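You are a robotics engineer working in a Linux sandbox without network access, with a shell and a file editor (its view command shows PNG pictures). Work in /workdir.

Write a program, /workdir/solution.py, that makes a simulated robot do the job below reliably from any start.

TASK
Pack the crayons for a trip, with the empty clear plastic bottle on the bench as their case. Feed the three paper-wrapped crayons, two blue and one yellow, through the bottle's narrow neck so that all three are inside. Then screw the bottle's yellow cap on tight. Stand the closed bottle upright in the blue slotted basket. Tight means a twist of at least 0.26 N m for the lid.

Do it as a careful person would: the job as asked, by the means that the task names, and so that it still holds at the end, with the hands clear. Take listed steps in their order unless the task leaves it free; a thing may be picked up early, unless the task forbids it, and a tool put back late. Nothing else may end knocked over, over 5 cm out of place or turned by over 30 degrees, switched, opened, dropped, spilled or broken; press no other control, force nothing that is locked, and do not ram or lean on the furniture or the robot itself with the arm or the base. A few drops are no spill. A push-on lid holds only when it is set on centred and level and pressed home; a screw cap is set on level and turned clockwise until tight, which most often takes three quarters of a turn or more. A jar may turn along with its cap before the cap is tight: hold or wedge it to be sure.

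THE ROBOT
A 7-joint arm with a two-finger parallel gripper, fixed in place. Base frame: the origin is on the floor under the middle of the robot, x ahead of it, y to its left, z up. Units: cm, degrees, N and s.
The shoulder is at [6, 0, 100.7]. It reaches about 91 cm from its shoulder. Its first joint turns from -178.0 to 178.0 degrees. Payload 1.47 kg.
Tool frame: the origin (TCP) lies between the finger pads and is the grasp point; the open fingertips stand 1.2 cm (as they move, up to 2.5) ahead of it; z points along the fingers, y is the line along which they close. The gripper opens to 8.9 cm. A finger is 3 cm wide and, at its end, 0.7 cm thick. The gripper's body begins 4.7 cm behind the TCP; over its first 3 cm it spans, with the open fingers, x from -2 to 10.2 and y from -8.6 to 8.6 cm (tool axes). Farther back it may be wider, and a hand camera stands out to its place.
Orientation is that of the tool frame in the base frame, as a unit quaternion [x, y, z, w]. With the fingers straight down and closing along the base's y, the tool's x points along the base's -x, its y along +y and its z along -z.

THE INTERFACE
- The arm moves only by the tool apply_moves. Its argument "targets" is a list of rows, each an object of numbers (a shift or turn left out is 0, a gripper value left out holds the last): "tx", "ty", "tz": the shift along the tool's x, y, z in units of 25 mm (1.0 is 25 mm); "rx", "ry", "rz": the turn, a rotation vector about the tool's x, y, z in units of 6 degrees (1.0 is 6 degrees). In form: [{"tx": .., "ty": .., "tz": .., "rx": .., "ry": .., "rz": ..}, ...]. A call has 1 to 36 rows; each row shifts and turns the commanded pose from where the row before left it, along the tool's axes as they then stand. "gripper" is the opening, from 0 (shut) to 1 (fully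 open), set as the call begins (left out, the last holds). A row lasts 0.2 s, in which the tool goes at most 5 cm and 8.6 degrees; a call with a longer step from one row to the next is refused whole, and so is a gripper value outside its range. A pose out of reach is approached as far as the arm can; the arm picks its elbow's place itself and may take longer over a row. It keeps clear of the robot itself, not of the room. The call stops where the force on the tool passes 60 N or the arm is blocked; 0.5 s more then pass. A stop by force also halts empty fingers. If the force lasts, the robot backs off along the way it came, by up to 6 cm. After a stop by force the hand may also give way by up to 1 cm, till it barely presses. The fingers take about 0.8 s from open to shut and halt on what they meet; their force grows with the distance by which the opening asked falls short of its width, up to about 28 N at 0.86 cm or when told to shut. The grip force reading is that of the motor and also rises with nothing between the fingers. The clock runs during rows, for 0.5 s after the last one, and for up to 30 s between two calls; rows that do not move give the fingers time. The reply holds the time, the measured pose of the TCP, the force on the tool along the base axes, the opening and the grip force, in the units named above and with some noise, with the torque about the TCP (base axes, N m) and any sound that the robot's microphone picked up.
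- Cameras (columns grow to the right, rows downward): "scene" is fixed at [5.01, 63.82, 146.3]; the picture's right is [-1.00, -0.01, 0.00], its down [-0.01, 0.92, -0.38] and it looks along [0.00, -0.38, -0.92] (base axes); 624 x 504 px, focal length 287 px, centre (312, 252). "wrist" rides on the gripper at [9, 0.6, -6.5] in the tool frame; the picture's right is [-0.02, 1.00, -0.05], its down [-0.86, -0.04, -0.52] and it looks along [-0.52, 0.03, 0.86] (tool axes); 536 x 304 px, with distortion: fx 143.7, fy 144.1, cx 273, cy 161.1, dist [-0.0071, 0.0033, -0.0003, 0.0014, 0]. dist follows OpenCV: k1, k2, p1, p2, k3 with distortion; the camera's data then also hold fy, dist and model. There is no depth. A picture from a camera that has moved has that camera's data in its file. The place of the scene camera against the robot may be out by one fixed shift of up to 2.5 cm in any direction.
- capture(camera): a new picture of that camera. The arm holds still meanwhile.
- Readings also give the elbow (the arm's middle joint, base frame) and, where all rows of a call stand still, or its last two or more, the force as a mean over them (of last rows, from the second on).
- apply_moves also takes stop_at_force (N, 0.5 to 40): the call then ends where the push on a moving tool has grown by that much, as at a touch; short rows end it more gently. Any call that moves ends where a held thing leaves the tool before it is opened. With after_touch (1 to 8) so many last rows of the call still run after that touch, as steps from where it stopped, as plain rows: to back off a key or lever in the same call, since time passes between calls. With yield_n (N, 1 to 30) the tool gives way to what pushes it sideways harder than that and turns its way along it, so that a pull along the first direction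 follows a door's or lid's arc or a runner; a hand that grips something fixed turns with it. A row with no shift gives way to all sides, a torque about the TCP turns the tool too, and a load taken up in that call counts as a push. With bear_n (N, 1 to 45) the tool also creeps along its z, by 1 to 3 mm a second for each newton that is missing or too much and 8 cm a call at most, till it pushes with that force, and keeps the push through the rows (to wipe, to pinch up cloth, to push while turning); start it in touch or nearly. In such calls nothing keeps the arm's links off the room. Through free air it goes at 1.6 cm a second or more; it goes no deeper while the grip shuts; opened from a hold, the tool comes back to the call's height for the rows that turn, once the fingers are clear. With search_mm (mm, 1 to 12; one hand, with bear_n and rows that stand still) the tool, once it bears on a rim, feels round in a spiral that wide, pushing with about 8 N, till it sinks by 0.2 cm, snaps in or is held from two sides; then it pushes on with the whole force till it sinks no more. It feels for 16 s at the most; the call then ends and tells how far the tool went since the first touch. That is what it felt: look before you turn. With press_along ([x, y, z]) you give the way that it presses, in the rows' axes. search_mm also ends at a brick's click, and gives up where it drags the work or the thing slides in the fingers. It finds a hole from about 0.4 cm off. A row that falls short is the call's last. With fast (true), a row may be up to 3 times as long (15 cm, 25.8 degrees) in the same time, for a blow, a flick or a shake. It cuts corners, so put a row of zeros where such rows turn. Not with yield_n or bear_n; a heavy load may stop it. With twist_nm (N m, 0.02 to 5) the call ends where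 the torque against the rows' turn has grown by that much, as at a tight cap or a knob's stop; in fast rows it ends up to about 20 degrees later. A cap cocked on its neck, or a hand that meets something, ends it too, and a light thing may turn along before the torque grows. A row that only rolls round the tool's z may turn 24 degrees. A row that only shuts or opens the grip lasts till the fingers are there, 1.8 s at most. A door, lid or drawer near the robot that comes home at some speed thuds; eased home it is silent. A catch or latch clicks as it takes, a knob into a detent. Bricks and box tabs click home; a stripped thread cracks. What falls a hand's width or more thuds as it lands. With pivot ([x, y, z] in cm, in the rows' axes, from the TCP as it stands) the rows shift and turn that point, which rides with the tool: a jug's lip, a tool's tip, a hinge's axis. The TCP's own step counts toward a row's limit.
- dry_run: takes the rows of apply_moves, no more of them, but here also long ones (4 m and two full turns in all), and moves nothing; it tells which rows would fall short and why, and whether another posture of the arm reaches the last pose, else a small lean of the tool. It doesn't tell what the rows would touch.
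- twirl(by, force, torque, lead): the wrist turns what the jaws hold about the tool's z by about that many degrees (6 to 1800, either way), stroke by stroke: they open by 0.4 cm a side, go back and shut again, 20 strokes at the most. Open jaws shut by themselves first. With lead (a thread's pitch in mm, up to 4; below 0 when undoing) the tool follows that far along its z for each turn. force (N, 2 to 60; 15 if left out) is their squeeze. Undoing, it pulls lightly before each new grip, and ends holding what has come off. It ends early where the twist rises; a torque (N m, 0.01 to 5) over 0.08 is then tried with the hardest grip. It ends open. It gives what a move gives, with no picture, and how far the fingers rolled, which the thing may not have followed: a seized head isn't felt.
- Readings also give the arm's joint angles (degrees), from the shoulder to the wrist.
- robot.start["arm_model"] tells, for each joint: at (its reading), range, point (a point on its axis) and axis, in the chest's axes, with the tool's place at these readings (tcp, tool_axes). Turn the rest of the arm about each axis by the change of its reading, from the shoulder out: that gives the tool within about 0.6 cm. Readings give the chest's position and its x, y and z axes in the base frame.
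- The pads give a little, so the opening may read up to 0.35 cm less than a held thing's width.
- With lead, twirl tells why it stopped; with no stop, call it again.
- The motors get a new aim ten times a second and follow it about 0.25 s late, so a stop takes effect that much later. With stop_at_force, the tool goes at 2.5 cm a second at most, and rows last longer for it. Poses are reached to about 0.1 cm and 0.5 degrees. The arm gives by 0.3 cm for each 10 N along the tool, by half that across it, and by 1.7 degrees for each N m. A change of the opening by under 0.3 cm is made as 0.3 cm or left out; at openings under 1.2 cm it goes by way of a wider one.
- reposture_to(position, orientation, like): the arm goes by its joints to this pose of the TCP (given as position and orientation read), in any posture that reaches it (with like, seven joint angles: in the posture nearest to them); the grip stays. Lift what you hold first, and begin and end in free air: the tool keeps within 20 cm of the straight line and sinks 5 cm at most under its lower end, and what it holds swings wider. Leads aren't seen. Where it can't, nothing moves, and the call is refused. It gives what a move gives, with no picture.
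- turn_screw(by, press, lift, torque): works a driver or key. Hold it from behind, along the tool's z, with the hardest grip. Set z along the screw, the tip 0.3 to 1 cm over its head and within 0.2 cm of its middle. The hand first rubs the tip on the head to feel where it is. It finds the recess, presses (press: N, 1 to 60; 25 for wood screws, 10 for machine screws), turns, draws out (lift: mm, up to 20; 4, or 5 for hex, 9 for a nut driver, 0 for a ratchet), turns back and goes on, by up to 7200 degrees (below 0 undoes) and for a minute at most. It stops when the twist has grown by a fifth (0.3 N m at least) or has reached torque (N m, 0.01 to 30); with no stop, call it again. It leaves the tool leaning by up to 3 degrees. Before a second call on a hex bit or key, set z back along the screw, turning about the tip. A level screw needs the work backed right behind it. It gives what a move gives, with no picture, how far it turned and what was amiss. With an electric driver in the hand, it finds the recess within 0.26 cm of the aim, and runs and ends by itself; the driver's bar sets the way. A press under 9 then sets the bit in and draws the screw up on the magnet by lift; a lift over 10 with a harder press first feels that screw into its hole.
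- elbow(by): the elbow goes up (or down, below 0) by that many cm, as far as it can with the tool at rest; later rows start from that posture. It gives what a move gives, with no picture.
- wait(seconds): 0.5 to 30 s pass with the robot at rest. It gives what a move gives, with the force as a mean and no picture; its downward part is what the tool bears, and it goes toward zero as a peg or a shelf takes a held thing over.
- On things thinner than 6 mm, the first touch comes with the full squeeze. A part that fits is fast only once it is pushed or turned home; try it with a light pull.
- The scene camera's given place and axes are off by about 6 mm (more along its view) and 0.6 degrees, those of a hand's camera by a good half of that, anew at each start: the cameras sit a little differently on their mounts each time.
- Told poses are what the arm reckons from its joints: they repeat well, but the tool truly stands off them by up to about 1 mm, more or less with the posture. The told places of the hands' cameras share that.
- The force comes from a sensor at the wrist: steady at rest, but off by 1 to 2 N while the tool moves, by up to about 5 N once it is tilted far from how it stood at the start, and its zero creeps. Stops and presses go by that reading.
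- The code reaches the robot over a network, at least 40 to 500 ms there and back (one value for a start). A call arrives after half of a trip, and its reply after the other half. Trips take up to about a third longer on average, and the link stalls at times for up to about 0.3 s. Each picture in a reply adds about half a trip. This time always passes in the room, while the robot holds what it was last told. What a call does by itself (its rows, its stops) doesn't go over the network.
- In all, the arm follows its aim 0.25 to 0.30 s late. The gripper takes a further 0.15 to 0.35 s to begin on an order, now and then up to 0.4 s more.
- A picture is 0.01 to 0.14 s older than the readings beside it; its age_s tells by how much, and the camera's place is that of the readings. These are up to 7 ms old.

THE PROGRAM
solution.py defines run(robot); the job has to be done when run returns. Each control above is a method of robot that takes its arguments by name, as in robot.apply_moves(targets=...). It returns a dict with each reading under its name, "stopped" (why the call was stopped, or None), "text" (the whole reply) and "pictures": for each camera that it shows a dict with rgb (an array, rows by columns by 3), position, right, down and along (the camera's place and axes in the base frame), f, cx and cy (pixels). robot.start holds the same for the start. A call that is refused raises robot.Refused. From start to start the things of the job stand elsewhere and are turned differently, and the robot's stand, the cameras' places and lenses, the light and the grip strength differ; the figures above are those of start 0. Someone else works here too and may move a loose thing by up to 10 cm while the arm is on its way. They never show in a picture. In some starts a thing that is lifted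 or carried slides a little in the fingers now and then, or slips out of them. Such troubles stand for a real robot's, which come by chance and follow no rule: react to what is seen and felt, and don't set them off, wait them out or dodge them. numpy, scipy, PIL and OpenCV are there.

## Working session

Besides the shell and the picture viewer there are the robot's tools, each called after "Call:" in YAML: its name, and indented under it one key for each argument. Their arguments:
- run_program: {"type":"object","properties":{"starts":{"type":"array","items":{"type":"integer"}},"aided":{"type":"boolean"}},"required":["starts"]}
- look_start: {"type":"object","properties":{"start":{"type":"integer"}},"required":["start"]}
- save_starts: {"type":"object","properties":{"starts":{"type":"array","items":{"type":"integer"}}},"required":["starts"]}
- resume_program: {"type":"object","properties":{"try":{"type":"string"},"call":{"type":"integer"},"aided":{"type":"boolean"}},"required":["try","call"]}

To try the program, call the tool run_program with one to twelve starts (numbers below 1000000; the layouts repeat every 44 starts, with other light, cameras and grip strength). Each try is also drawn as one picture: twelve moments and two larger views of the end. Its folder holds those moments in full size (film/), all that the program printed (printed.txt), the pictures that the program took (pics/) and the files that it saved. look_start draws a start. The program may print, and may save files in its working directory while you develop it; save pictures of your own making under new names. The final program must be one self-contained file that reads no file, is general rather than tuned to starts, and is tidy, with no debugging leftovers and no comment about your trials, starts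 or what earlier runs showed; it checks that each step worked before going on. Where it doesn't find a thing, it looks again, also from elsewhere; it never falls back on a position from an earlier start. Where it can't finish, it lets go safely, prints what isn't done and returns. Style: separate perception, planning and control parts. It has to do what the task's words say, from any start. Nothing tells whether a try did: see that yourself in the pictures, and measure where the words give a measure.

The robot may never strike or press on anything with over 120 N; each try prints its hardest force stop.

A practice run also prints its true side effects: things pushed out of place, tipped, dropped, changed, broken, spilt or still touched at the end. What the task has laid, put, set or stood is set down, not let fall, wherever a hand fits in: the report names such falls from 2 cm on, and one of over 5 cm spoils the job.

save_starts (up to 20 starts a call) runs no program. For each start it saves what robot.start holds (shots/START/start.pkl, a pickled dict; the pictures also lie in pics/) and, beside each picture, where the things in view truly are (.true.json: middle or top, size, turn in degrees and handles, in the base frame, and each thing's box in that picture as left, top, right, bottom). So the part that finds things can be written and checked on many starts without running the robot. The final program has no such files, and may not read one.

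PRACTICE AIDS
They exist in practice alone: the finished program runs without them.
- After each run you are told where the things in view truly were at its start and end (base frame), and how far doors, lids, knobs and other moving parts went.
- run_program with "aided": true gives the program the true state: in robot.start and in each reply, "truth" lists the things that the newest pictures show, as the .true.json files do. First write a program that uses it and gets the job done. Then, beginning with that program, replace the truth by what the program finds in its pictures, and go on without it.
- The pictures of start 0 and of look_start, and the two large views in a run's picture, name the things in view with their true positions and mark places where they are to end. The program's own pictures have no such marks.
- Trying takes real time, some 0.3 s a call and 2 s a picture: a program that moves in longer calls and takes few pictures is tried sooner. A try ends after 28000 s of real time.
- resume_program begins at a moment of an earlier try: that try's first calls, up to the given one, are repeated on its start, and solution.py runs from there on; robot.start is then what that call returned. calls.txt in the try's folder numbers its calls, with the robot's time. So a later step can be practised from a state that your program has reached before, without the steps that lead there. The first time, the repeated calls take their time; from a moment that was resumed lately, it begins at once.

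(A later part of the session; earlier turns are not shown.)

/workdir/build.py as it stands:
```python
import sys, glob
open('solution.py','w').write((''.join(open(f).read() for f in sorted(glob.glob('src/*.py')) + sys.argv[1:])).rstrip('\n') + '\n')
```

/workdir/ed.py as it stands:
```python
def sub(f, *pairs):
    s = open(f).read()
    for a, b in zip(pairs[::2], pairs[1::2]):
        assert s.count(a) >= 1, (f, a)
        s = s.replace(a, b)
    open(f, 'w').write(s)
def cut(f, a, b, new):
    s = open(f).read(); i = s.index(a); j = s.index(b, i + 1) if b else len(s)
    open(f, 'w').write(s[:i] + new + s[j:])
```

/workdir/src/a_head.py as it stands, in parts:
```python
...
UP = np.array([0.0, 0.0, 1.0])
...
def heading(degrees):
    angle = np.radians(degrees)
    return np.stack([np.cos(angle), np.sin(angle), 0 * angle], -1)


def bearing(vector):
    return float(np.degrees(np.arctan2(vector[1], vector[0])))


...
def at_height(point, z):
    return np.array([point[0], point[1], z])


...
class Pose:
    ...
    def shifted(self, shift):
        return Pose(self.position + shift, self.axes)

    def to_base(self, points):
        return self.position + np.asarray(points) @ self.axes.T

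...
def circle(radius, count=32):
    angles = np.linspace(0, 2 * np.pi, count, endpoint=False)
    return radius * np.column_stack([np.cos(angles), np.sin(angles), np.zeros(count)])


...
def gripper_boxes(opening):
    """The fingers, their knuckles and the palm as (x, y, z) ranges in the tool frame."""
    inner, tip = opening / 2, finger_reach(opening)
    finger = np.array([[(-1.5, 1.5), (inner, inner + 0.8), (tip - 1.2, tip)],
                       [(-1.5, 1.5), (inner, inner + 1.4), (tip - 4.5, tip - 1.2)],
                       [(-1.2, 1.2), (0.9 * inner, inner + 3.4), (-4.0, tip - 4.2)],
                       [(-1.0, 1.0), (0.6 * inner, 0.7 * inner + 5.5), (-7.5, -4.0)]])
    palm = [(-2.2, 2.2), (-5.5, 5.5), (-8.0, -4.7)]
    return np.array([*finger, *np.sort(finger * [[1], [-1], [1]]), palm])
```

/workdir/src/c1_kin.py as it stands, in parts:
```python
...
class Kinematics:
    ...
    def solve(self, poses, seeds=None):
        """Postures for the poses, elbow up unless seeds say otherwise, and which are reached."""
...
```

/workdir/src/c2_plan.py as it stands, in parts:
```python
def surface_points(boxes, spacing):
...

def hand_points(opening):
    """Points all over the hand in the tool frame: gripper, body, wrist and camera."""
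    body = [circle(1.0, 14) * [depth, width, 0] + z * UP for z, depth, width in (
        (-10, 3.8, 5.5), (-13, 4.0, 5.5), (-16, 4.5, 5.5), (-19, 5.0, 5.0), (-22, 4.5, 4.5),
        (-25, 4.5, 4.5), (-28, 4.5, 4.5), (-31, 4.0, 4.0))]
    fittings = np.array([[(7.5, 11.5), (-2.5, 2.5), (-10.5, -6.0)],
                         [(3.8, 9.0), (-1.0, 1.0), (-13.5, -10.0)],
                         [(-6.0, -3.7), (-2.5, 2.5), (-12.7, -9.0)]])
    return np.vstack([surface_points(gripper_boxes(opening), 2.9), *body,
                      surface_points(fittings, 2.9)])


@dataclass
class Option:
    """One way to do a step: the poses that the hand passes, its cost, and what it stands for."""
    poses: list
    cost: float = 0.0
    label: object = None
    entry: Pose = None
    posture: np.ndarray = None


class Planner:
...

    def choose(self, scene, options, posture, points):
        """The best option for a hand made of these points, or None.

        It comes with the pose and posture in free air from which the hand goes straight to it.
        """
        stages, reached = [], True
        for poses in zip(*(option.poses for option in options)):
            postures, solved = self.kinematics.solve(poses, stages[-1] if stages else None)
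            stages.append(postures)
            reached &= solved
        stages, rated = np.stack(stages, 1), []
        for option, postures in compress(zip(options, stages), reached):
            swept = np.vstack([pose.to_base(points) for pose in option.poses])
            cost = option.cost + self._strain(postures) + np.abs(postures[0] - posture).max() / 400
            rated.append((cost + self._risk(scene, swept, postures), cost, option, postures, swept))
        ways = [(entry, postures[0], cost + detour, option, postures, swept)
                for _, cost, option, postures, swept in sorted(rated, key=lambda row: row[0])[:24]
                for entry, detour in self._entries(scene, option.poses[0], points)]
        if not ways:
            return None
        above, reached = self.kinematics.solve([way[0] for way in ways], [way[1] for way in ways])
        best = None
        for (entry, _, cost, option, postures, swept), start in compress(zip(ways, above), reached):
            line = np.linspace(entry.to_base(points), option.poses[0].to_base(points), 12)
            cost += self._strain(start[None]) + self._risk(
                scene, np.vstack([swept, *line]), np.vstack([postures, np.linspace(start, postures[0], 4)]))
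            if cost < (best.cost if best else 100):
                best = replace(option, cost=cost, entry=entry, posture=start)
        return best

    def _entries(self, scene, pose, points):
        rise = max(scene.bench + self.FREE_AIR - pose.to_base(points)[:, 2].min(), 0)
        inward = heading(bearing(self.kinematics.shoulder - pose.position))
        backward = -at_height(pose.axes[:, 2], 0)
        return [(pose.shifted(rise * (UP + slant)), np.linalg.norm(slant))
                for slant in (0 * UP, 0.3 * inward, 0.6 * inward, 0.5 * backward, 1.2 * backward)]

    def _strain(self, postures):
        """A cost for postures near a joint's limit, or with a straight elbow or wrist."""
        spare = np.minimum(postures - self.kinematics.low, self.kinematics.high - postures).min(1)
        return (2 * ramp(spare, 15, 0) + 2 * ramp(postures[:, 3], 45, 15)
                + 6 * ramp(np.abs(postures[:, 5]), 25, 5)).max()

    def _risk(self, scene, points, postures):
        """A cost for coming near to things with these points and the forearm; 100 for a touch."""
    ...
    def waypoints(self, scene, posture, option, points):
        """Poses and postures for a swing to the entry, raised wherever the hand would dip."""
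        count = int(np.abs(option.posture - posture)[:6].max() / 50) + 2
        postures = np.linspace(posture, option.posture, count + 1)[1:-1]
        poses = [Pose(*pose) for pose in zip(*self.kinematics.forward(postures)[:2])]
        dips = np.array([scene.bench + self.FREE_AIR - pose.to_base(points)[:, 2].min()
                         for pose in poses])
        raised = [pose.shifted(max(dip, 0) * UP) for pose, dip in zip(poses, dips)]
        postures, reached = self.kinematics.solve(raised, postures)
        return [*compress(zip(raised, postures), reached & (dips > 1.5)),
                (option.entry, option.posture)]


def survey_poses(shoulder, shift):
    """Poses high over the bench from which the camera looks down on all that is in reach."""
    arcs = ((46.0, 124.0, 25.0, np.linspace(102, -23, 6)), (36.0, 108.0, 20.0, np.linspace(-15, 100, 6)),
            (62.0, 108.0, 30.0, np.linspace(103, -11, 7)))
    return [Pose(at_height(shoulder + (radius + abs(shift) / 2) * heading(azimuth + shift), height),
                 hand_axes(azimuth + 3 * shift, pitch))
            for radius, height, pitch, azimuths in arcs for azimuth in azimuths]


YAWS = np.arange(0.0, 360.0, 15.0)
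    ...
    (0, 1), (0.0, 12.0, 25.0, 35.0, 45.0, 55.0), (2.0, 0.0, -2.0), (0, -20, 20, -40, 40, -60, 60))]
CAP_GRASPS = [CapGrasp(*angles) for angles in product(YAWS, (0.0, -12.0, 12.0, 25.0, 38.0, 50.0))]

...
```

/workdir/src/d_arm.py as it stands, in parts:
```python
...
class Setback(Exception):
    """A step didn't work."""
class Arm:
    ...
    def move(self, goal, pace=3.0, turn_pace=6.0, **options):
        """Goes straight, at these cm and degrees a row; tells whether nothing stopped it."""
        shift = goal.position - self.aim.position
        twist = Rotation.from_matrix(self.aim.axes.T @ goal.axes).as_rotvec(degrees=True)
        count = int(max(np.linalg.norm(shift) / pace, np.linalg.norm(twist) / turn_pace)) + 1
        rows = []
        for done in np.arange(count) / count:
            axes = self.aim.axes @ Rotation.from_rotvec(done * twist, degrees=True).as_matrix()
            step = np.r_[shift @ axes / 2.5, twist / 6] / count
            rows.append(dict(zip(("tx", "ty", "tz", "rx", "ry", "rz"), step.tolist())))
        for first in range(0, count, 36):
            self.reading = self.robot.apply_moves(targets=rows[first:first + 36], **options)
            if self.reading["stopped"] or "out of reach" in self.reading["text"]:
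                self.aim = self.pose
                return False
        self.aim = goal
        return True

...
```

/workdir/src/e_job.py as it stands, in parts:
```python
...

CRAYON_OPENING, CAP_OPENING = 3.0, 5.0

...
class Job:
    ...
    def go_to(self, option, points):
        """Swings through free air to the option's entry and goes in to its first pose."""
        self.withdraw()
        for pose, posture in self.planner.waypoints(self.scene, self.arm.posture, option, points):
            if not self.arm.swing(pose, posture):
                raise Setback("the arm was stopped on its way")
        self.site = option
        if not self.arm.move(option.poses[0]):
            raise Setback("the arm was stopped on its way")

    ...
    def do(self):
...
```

View /workdir/tmp/m.png

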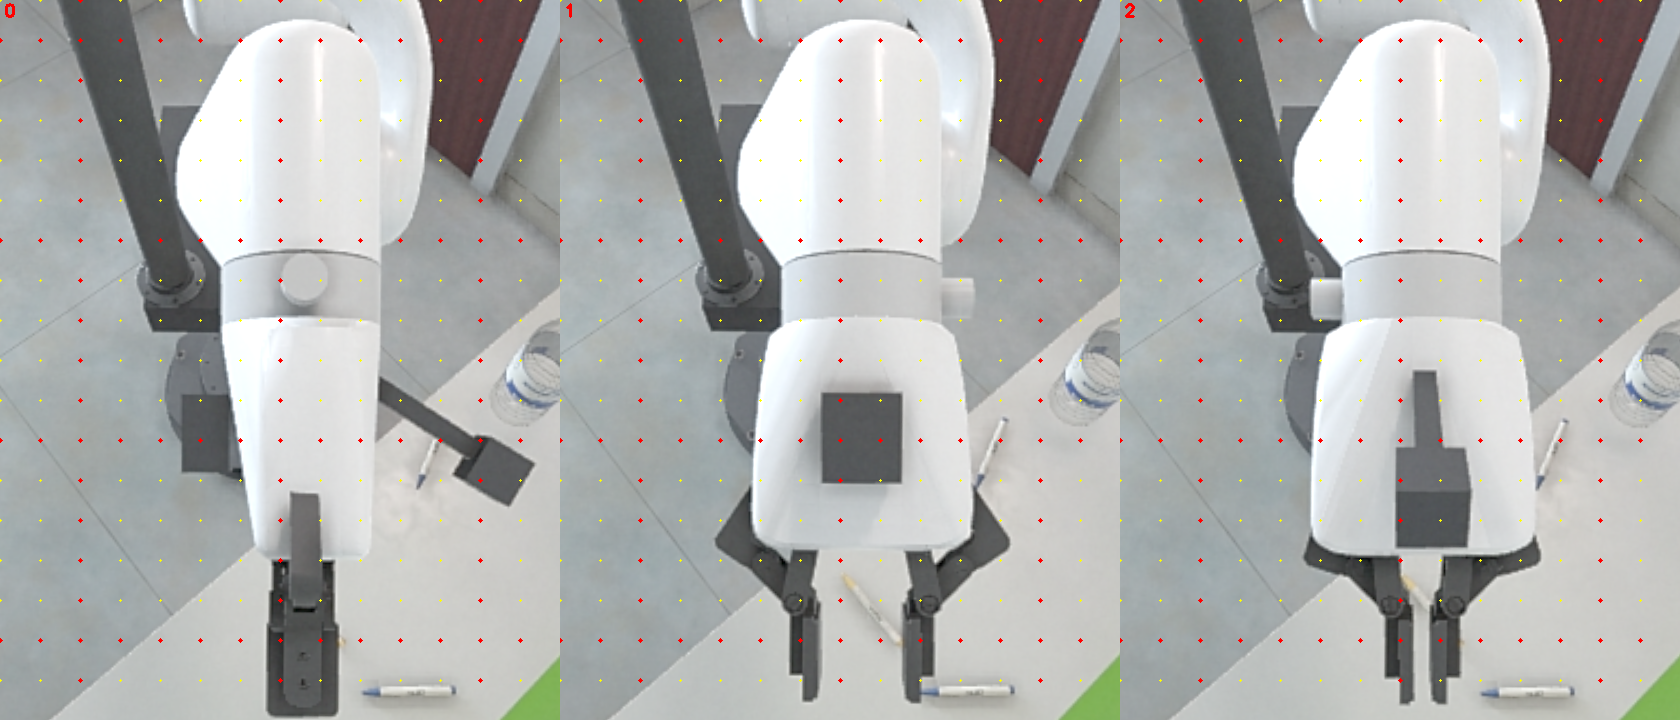

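```bash
cd /workdir
python3 - <<'E'
from ed import *
sub('src/a_head.py','[(-1.0, 1.0), (0.6 * inner, 0.7 * inner + 5.5), (-7.5, -4.0)]','[(-0.7, 0.7), (0.6 * inner, 0.8 * inner + 5.5), (-6.8, -4.0)]',
 'palm = [(-2.2, 2.2), (-5.5, 5.5), (-8.0, -4.7)]','palm = [(-2.0, 2.0), (-5.3, 5.3), (-8.0, -4.7)]')
cut('src/c2_plan.py','def hand_points','@dataclass\nclass Option','''def hand_points(opening):
    """Points all over the hand in the tool frame: gripper, body, wrist, camera and fittings."""
    body = [circle(1.0, 16) * [depth, width, 0] + z * UP for z, depth, width in (
        (-5, 3.3, 5.5), (-8, 3.6, 5.6), (-12, 3.8, 5.5), (-15.5, 3.9, 5.0), (-19, 3.9, 3.9),
        (-22, 3.9, 3.9), (-25, 3.9, 3.9), (-28, 3.9, 3.9), (-31, 3.5, 3.5))]
    fittings = np.array([[(7.6, 11.6), (-1.6, 1.6), (-10.7, -6.5)],
                         [(3.8, 8.0), (-0.5, 0.5), (-13.0, -10.5)],
                         [(-6.0, -3.7), (-1.6, 1.6), (-12.8, -9.0)],
                         [(-0.9, 0.9), (-5.6, -3.8), (-18.6, -16.5)]])
    return np.vstack([surface_points(gripper_boxes(opening), 2.9), *body,
                      surface_points(fittings, 2.9)])


''')
sub('src/c2_plan.py','    entry: Pose = None\n','    way_in: list = None\n','(option.entry, option.posture)]','(option.way_in[0], option.posture)]')
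cut('src/c2_plan.py','    def choose(','    def _strain','''    def choose(self, scene, options, posture, points):
        """The best option for a hand made of these points, or None.

        It comes with the poses that lead to it from free air, and the posture for the first.
        """
        stages, reached = [], True
        for poses in zip(*(option.poses for option in options)):
            postures, solved = self.kinematics.solve(poses, stages[-1] if stages else None)
            stages.append(postures)
            reached &= solved
        rated, best = [], Option([], 100.0)
        for option, postures in compress(zip(options, np.stack(stages, 1)), reached):
            swept = np.vstack([pose.to_base(points) for pose in option.poses])
            cost = option.cost + self._strain(postures) + np.abs(postures[0] - posture).max() / 400
            rated.append((cost + self._risk(scene, swept, postures), cost, option, postures, swept))
        for least, cost, option, postures, swept in sorted(rated, key=lambda row: row[0])[:40]:
            if least > best.cost - 0.3:
                break
            for way, entry, detour in self._ways_in(scene, option.poses[0], postures[0], points):
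                corners = [pose.to_base(points) for pose in (*way, option.poses[0])]
                passed = [swept, *np.linspace(*corners[:2], 16), *np.linspace(*corners[1:], 4)]
                total = cost + detour + self._strain(entry[None]) + self._risk(
                    scene, np.vstack(passed), np.vstack([postures, np.linspace(entry, postures[0], 4)]))
                if total < best.cost:
                    best = replace(option, cost=total, way_in=way, posture=entry)
        return best if best.poses else None

    def _ways_in(self, scene, pose, posture, points):
        """Ways down from free air, on a slant or with a last step sideways, that are in reach."""
        rise = max(scene.bench + self.FREE_AIR - pose.to_base(points)[:, 2].min(), 0)
        inward = heading(bearing(self.kinematics.shoulder - pose.position))
        backward = -at_height(pose.axes[:, 2], 0)
        bends = [(slant, 0 * UP) for slant in (0 * UP, 0.3 * inward, 0.6 * inward, 0.5 * backward,
                                               1.2 * backward)]
        bends += [(0 * UP, step * way) for step, way in product((3.0, 8.0), heading(YAWS[::3]))]
        ways = [[pose.shifted(step + rise * (UP + slant)), pose.shifted(step)] for slant, step in bends]
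        detours = [np.linalg.norm(slant) + np.linalg.norm(step) / 8 for slant, step in bends]
        entries, reached = self.kinematics.solve([way[0] for way in ways], [posture] * len(ways))
        return compress(zip(ways, entries, detours), reached)

''')
sub('src/c2_plan.py','(0.0, -12.0, 12.0, 25.0, 38.0, 50.0)','(0.0, -6.0, 6.0, -12.0, 12.0, 25.0, 38.0, 50.0)')
cut('src/e_job.py','        if not self.arm.move(option.poses[0]):','    def survey','''        if not (self.arm.move(option.way_in[1]) and self.arm.move(option.poses[0], 1.5)):
            raise Setback("the arm was stopped on its way")

    def withdraw(self):
        """Goes up and back out to free air the way the hand came in."""
        arm, site, self.site = self.arm, self.site, None
        if site is None:
            return
        arm.rise(max(site.poses[0].position[2] - arm.aim.position[2], 0))
        for pose, pace in zip(site.way_in[::-1], (1.5, 3.0)):
            if pose.position[2] > arm.aim.position[2] - 1.0:
                arm.move(Pose(pose.position, arm.aim.axes), pace)

''')
sub('src/d_arm.py','''        count = int(max(np.linalg.norm(shift) / pace, np.linalg.norm(twist) / turn_pace)) + 1
''','''        count = int(max(np.linalg.norm(shift) / pace, np.linalg.norm(twist) / turn_pace) + 0.999)
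''')
sub('src/e_job.py','CRAYON_OPENING, CAP_OPENING = 3.0, 5.0','CRAYON_OPENING, CAP_OPENING = 3.0, 4.6')
E
python3 build.py exp/dev.py; grep -n "SETBACK" -B3 runs/017_start0/log.txt | head -8 | cut -c1-200
```

```text
93-113    shot 36 feed_crayon>look 
94-114 168.7 feed_crayon>move [ 31.66  32.96 106.3 ] F [-1.5  0.5  0.5] Mz -0.12 op 2.2  
95-115 170.5 feed_crayon>move [ 31.73  34.94 110.08] F [-1.2  0.5  0.6] Mz -0.05 op 2.2  
96:SETBACK the hand has no clear way to the cap
97-116    shot 37 look 
98-SCENE 75.97 Vessel(foot=array([54.99, 45.2 , 75.97]), heights=(0, 21.0), radii=(7.0, 10.35)) ring [31.56 35.47 96.03] cap [41.46 39.72 76.62] [(array([21.2 , 90.2 , 76.37]), 249, 'blue', 0.56), (ar
99:SETBACK the hand has no clear way to the cap
100-157    shot 57 look 
```

```bash
cd /workdir && cat > exp/skip.py <<'E'

def _run(robot):
    job = Job(robot); job.packed = ['blue', 'blue', 'yellow']; job.do()
E
python3 build.py exp/dev.py exp/skip.py
```

```text
(no output)
```

Call:
resume_program:
  try: "017_start0"
  call: 115
  aided: true

```text
start 0: the program ran to its end; ended at 640 s after 330 calls; force stops 0; side effects: none; picture: runs/019_start0/film.png
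truly, at the start (base frame, cm): crayon middle [16.7, 66.3, 76.3], turned 179.0 degrees; bottle top [31.7, 35.3, 76.3], turned -170.0 degrees; crayon middle [7.4, 58.5, 76.3], turned -131.0 degrees; crayon middle [21.2, 41.7, 76.3], turned 116.0 degrees; water bottle middle [31.7, 35.3, 86.6], turned -170.0 degrees
truly, at the end (base frame, cm): crayon middle [30.9, 35.5, 80.7], turned -146.0 degrees; bottle top [31.7, 35.4, 76.3], turned -170.0 degrees; crayon middle [32.5, 34.6, 80.5], turned 36.0 degrees; water bottle middle [31.7, 35.4, 86.6], turned -170.0 degrees; lid middle [40.3, 43.3, 76.6], turned 31.0 degrees; waste basket middle [55.0, 45.0, 86.5], turned 50.0 degrees; paper ball middle [48.3, 60.6, 78.1], turned 22.0 degrees; orange peel middle [49.4, 71.6, 76.6], turned 37.0 degrees; outer folded bag strip middle [36.3, 73.5, 77.1], its own corners [[24.8, 69.3, 76.0], [33.9, 61.5, 76.0], [40.9, 69.7, 76.0], [31.8, 77.5, 76.0]], 37% lying open; bin bag roll middle [37.6, 75.0, 77.8], turned -41.0 degrees; inner folded bag strip middle [37.6, 75.0, 77.6], its own corners [[31.8, 77.5, 76.0], [40.9, 69.7, 76.0], [42.3, 71.4, 76.1], [33.2, 79.1, 76.1]], 15% lying open; paper ball middle [73.4, 38.8, 78.1], turned 9.0 degrees; paper ball middle [68.2, 64.0, 78.4], turned 46.0 degrees; orange peel middle [75.5, 50.7, 76.5], turned 128.0 degrees; paper cup middle [60.1, 76.6, 81.5], turned 66.0 degrees
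```

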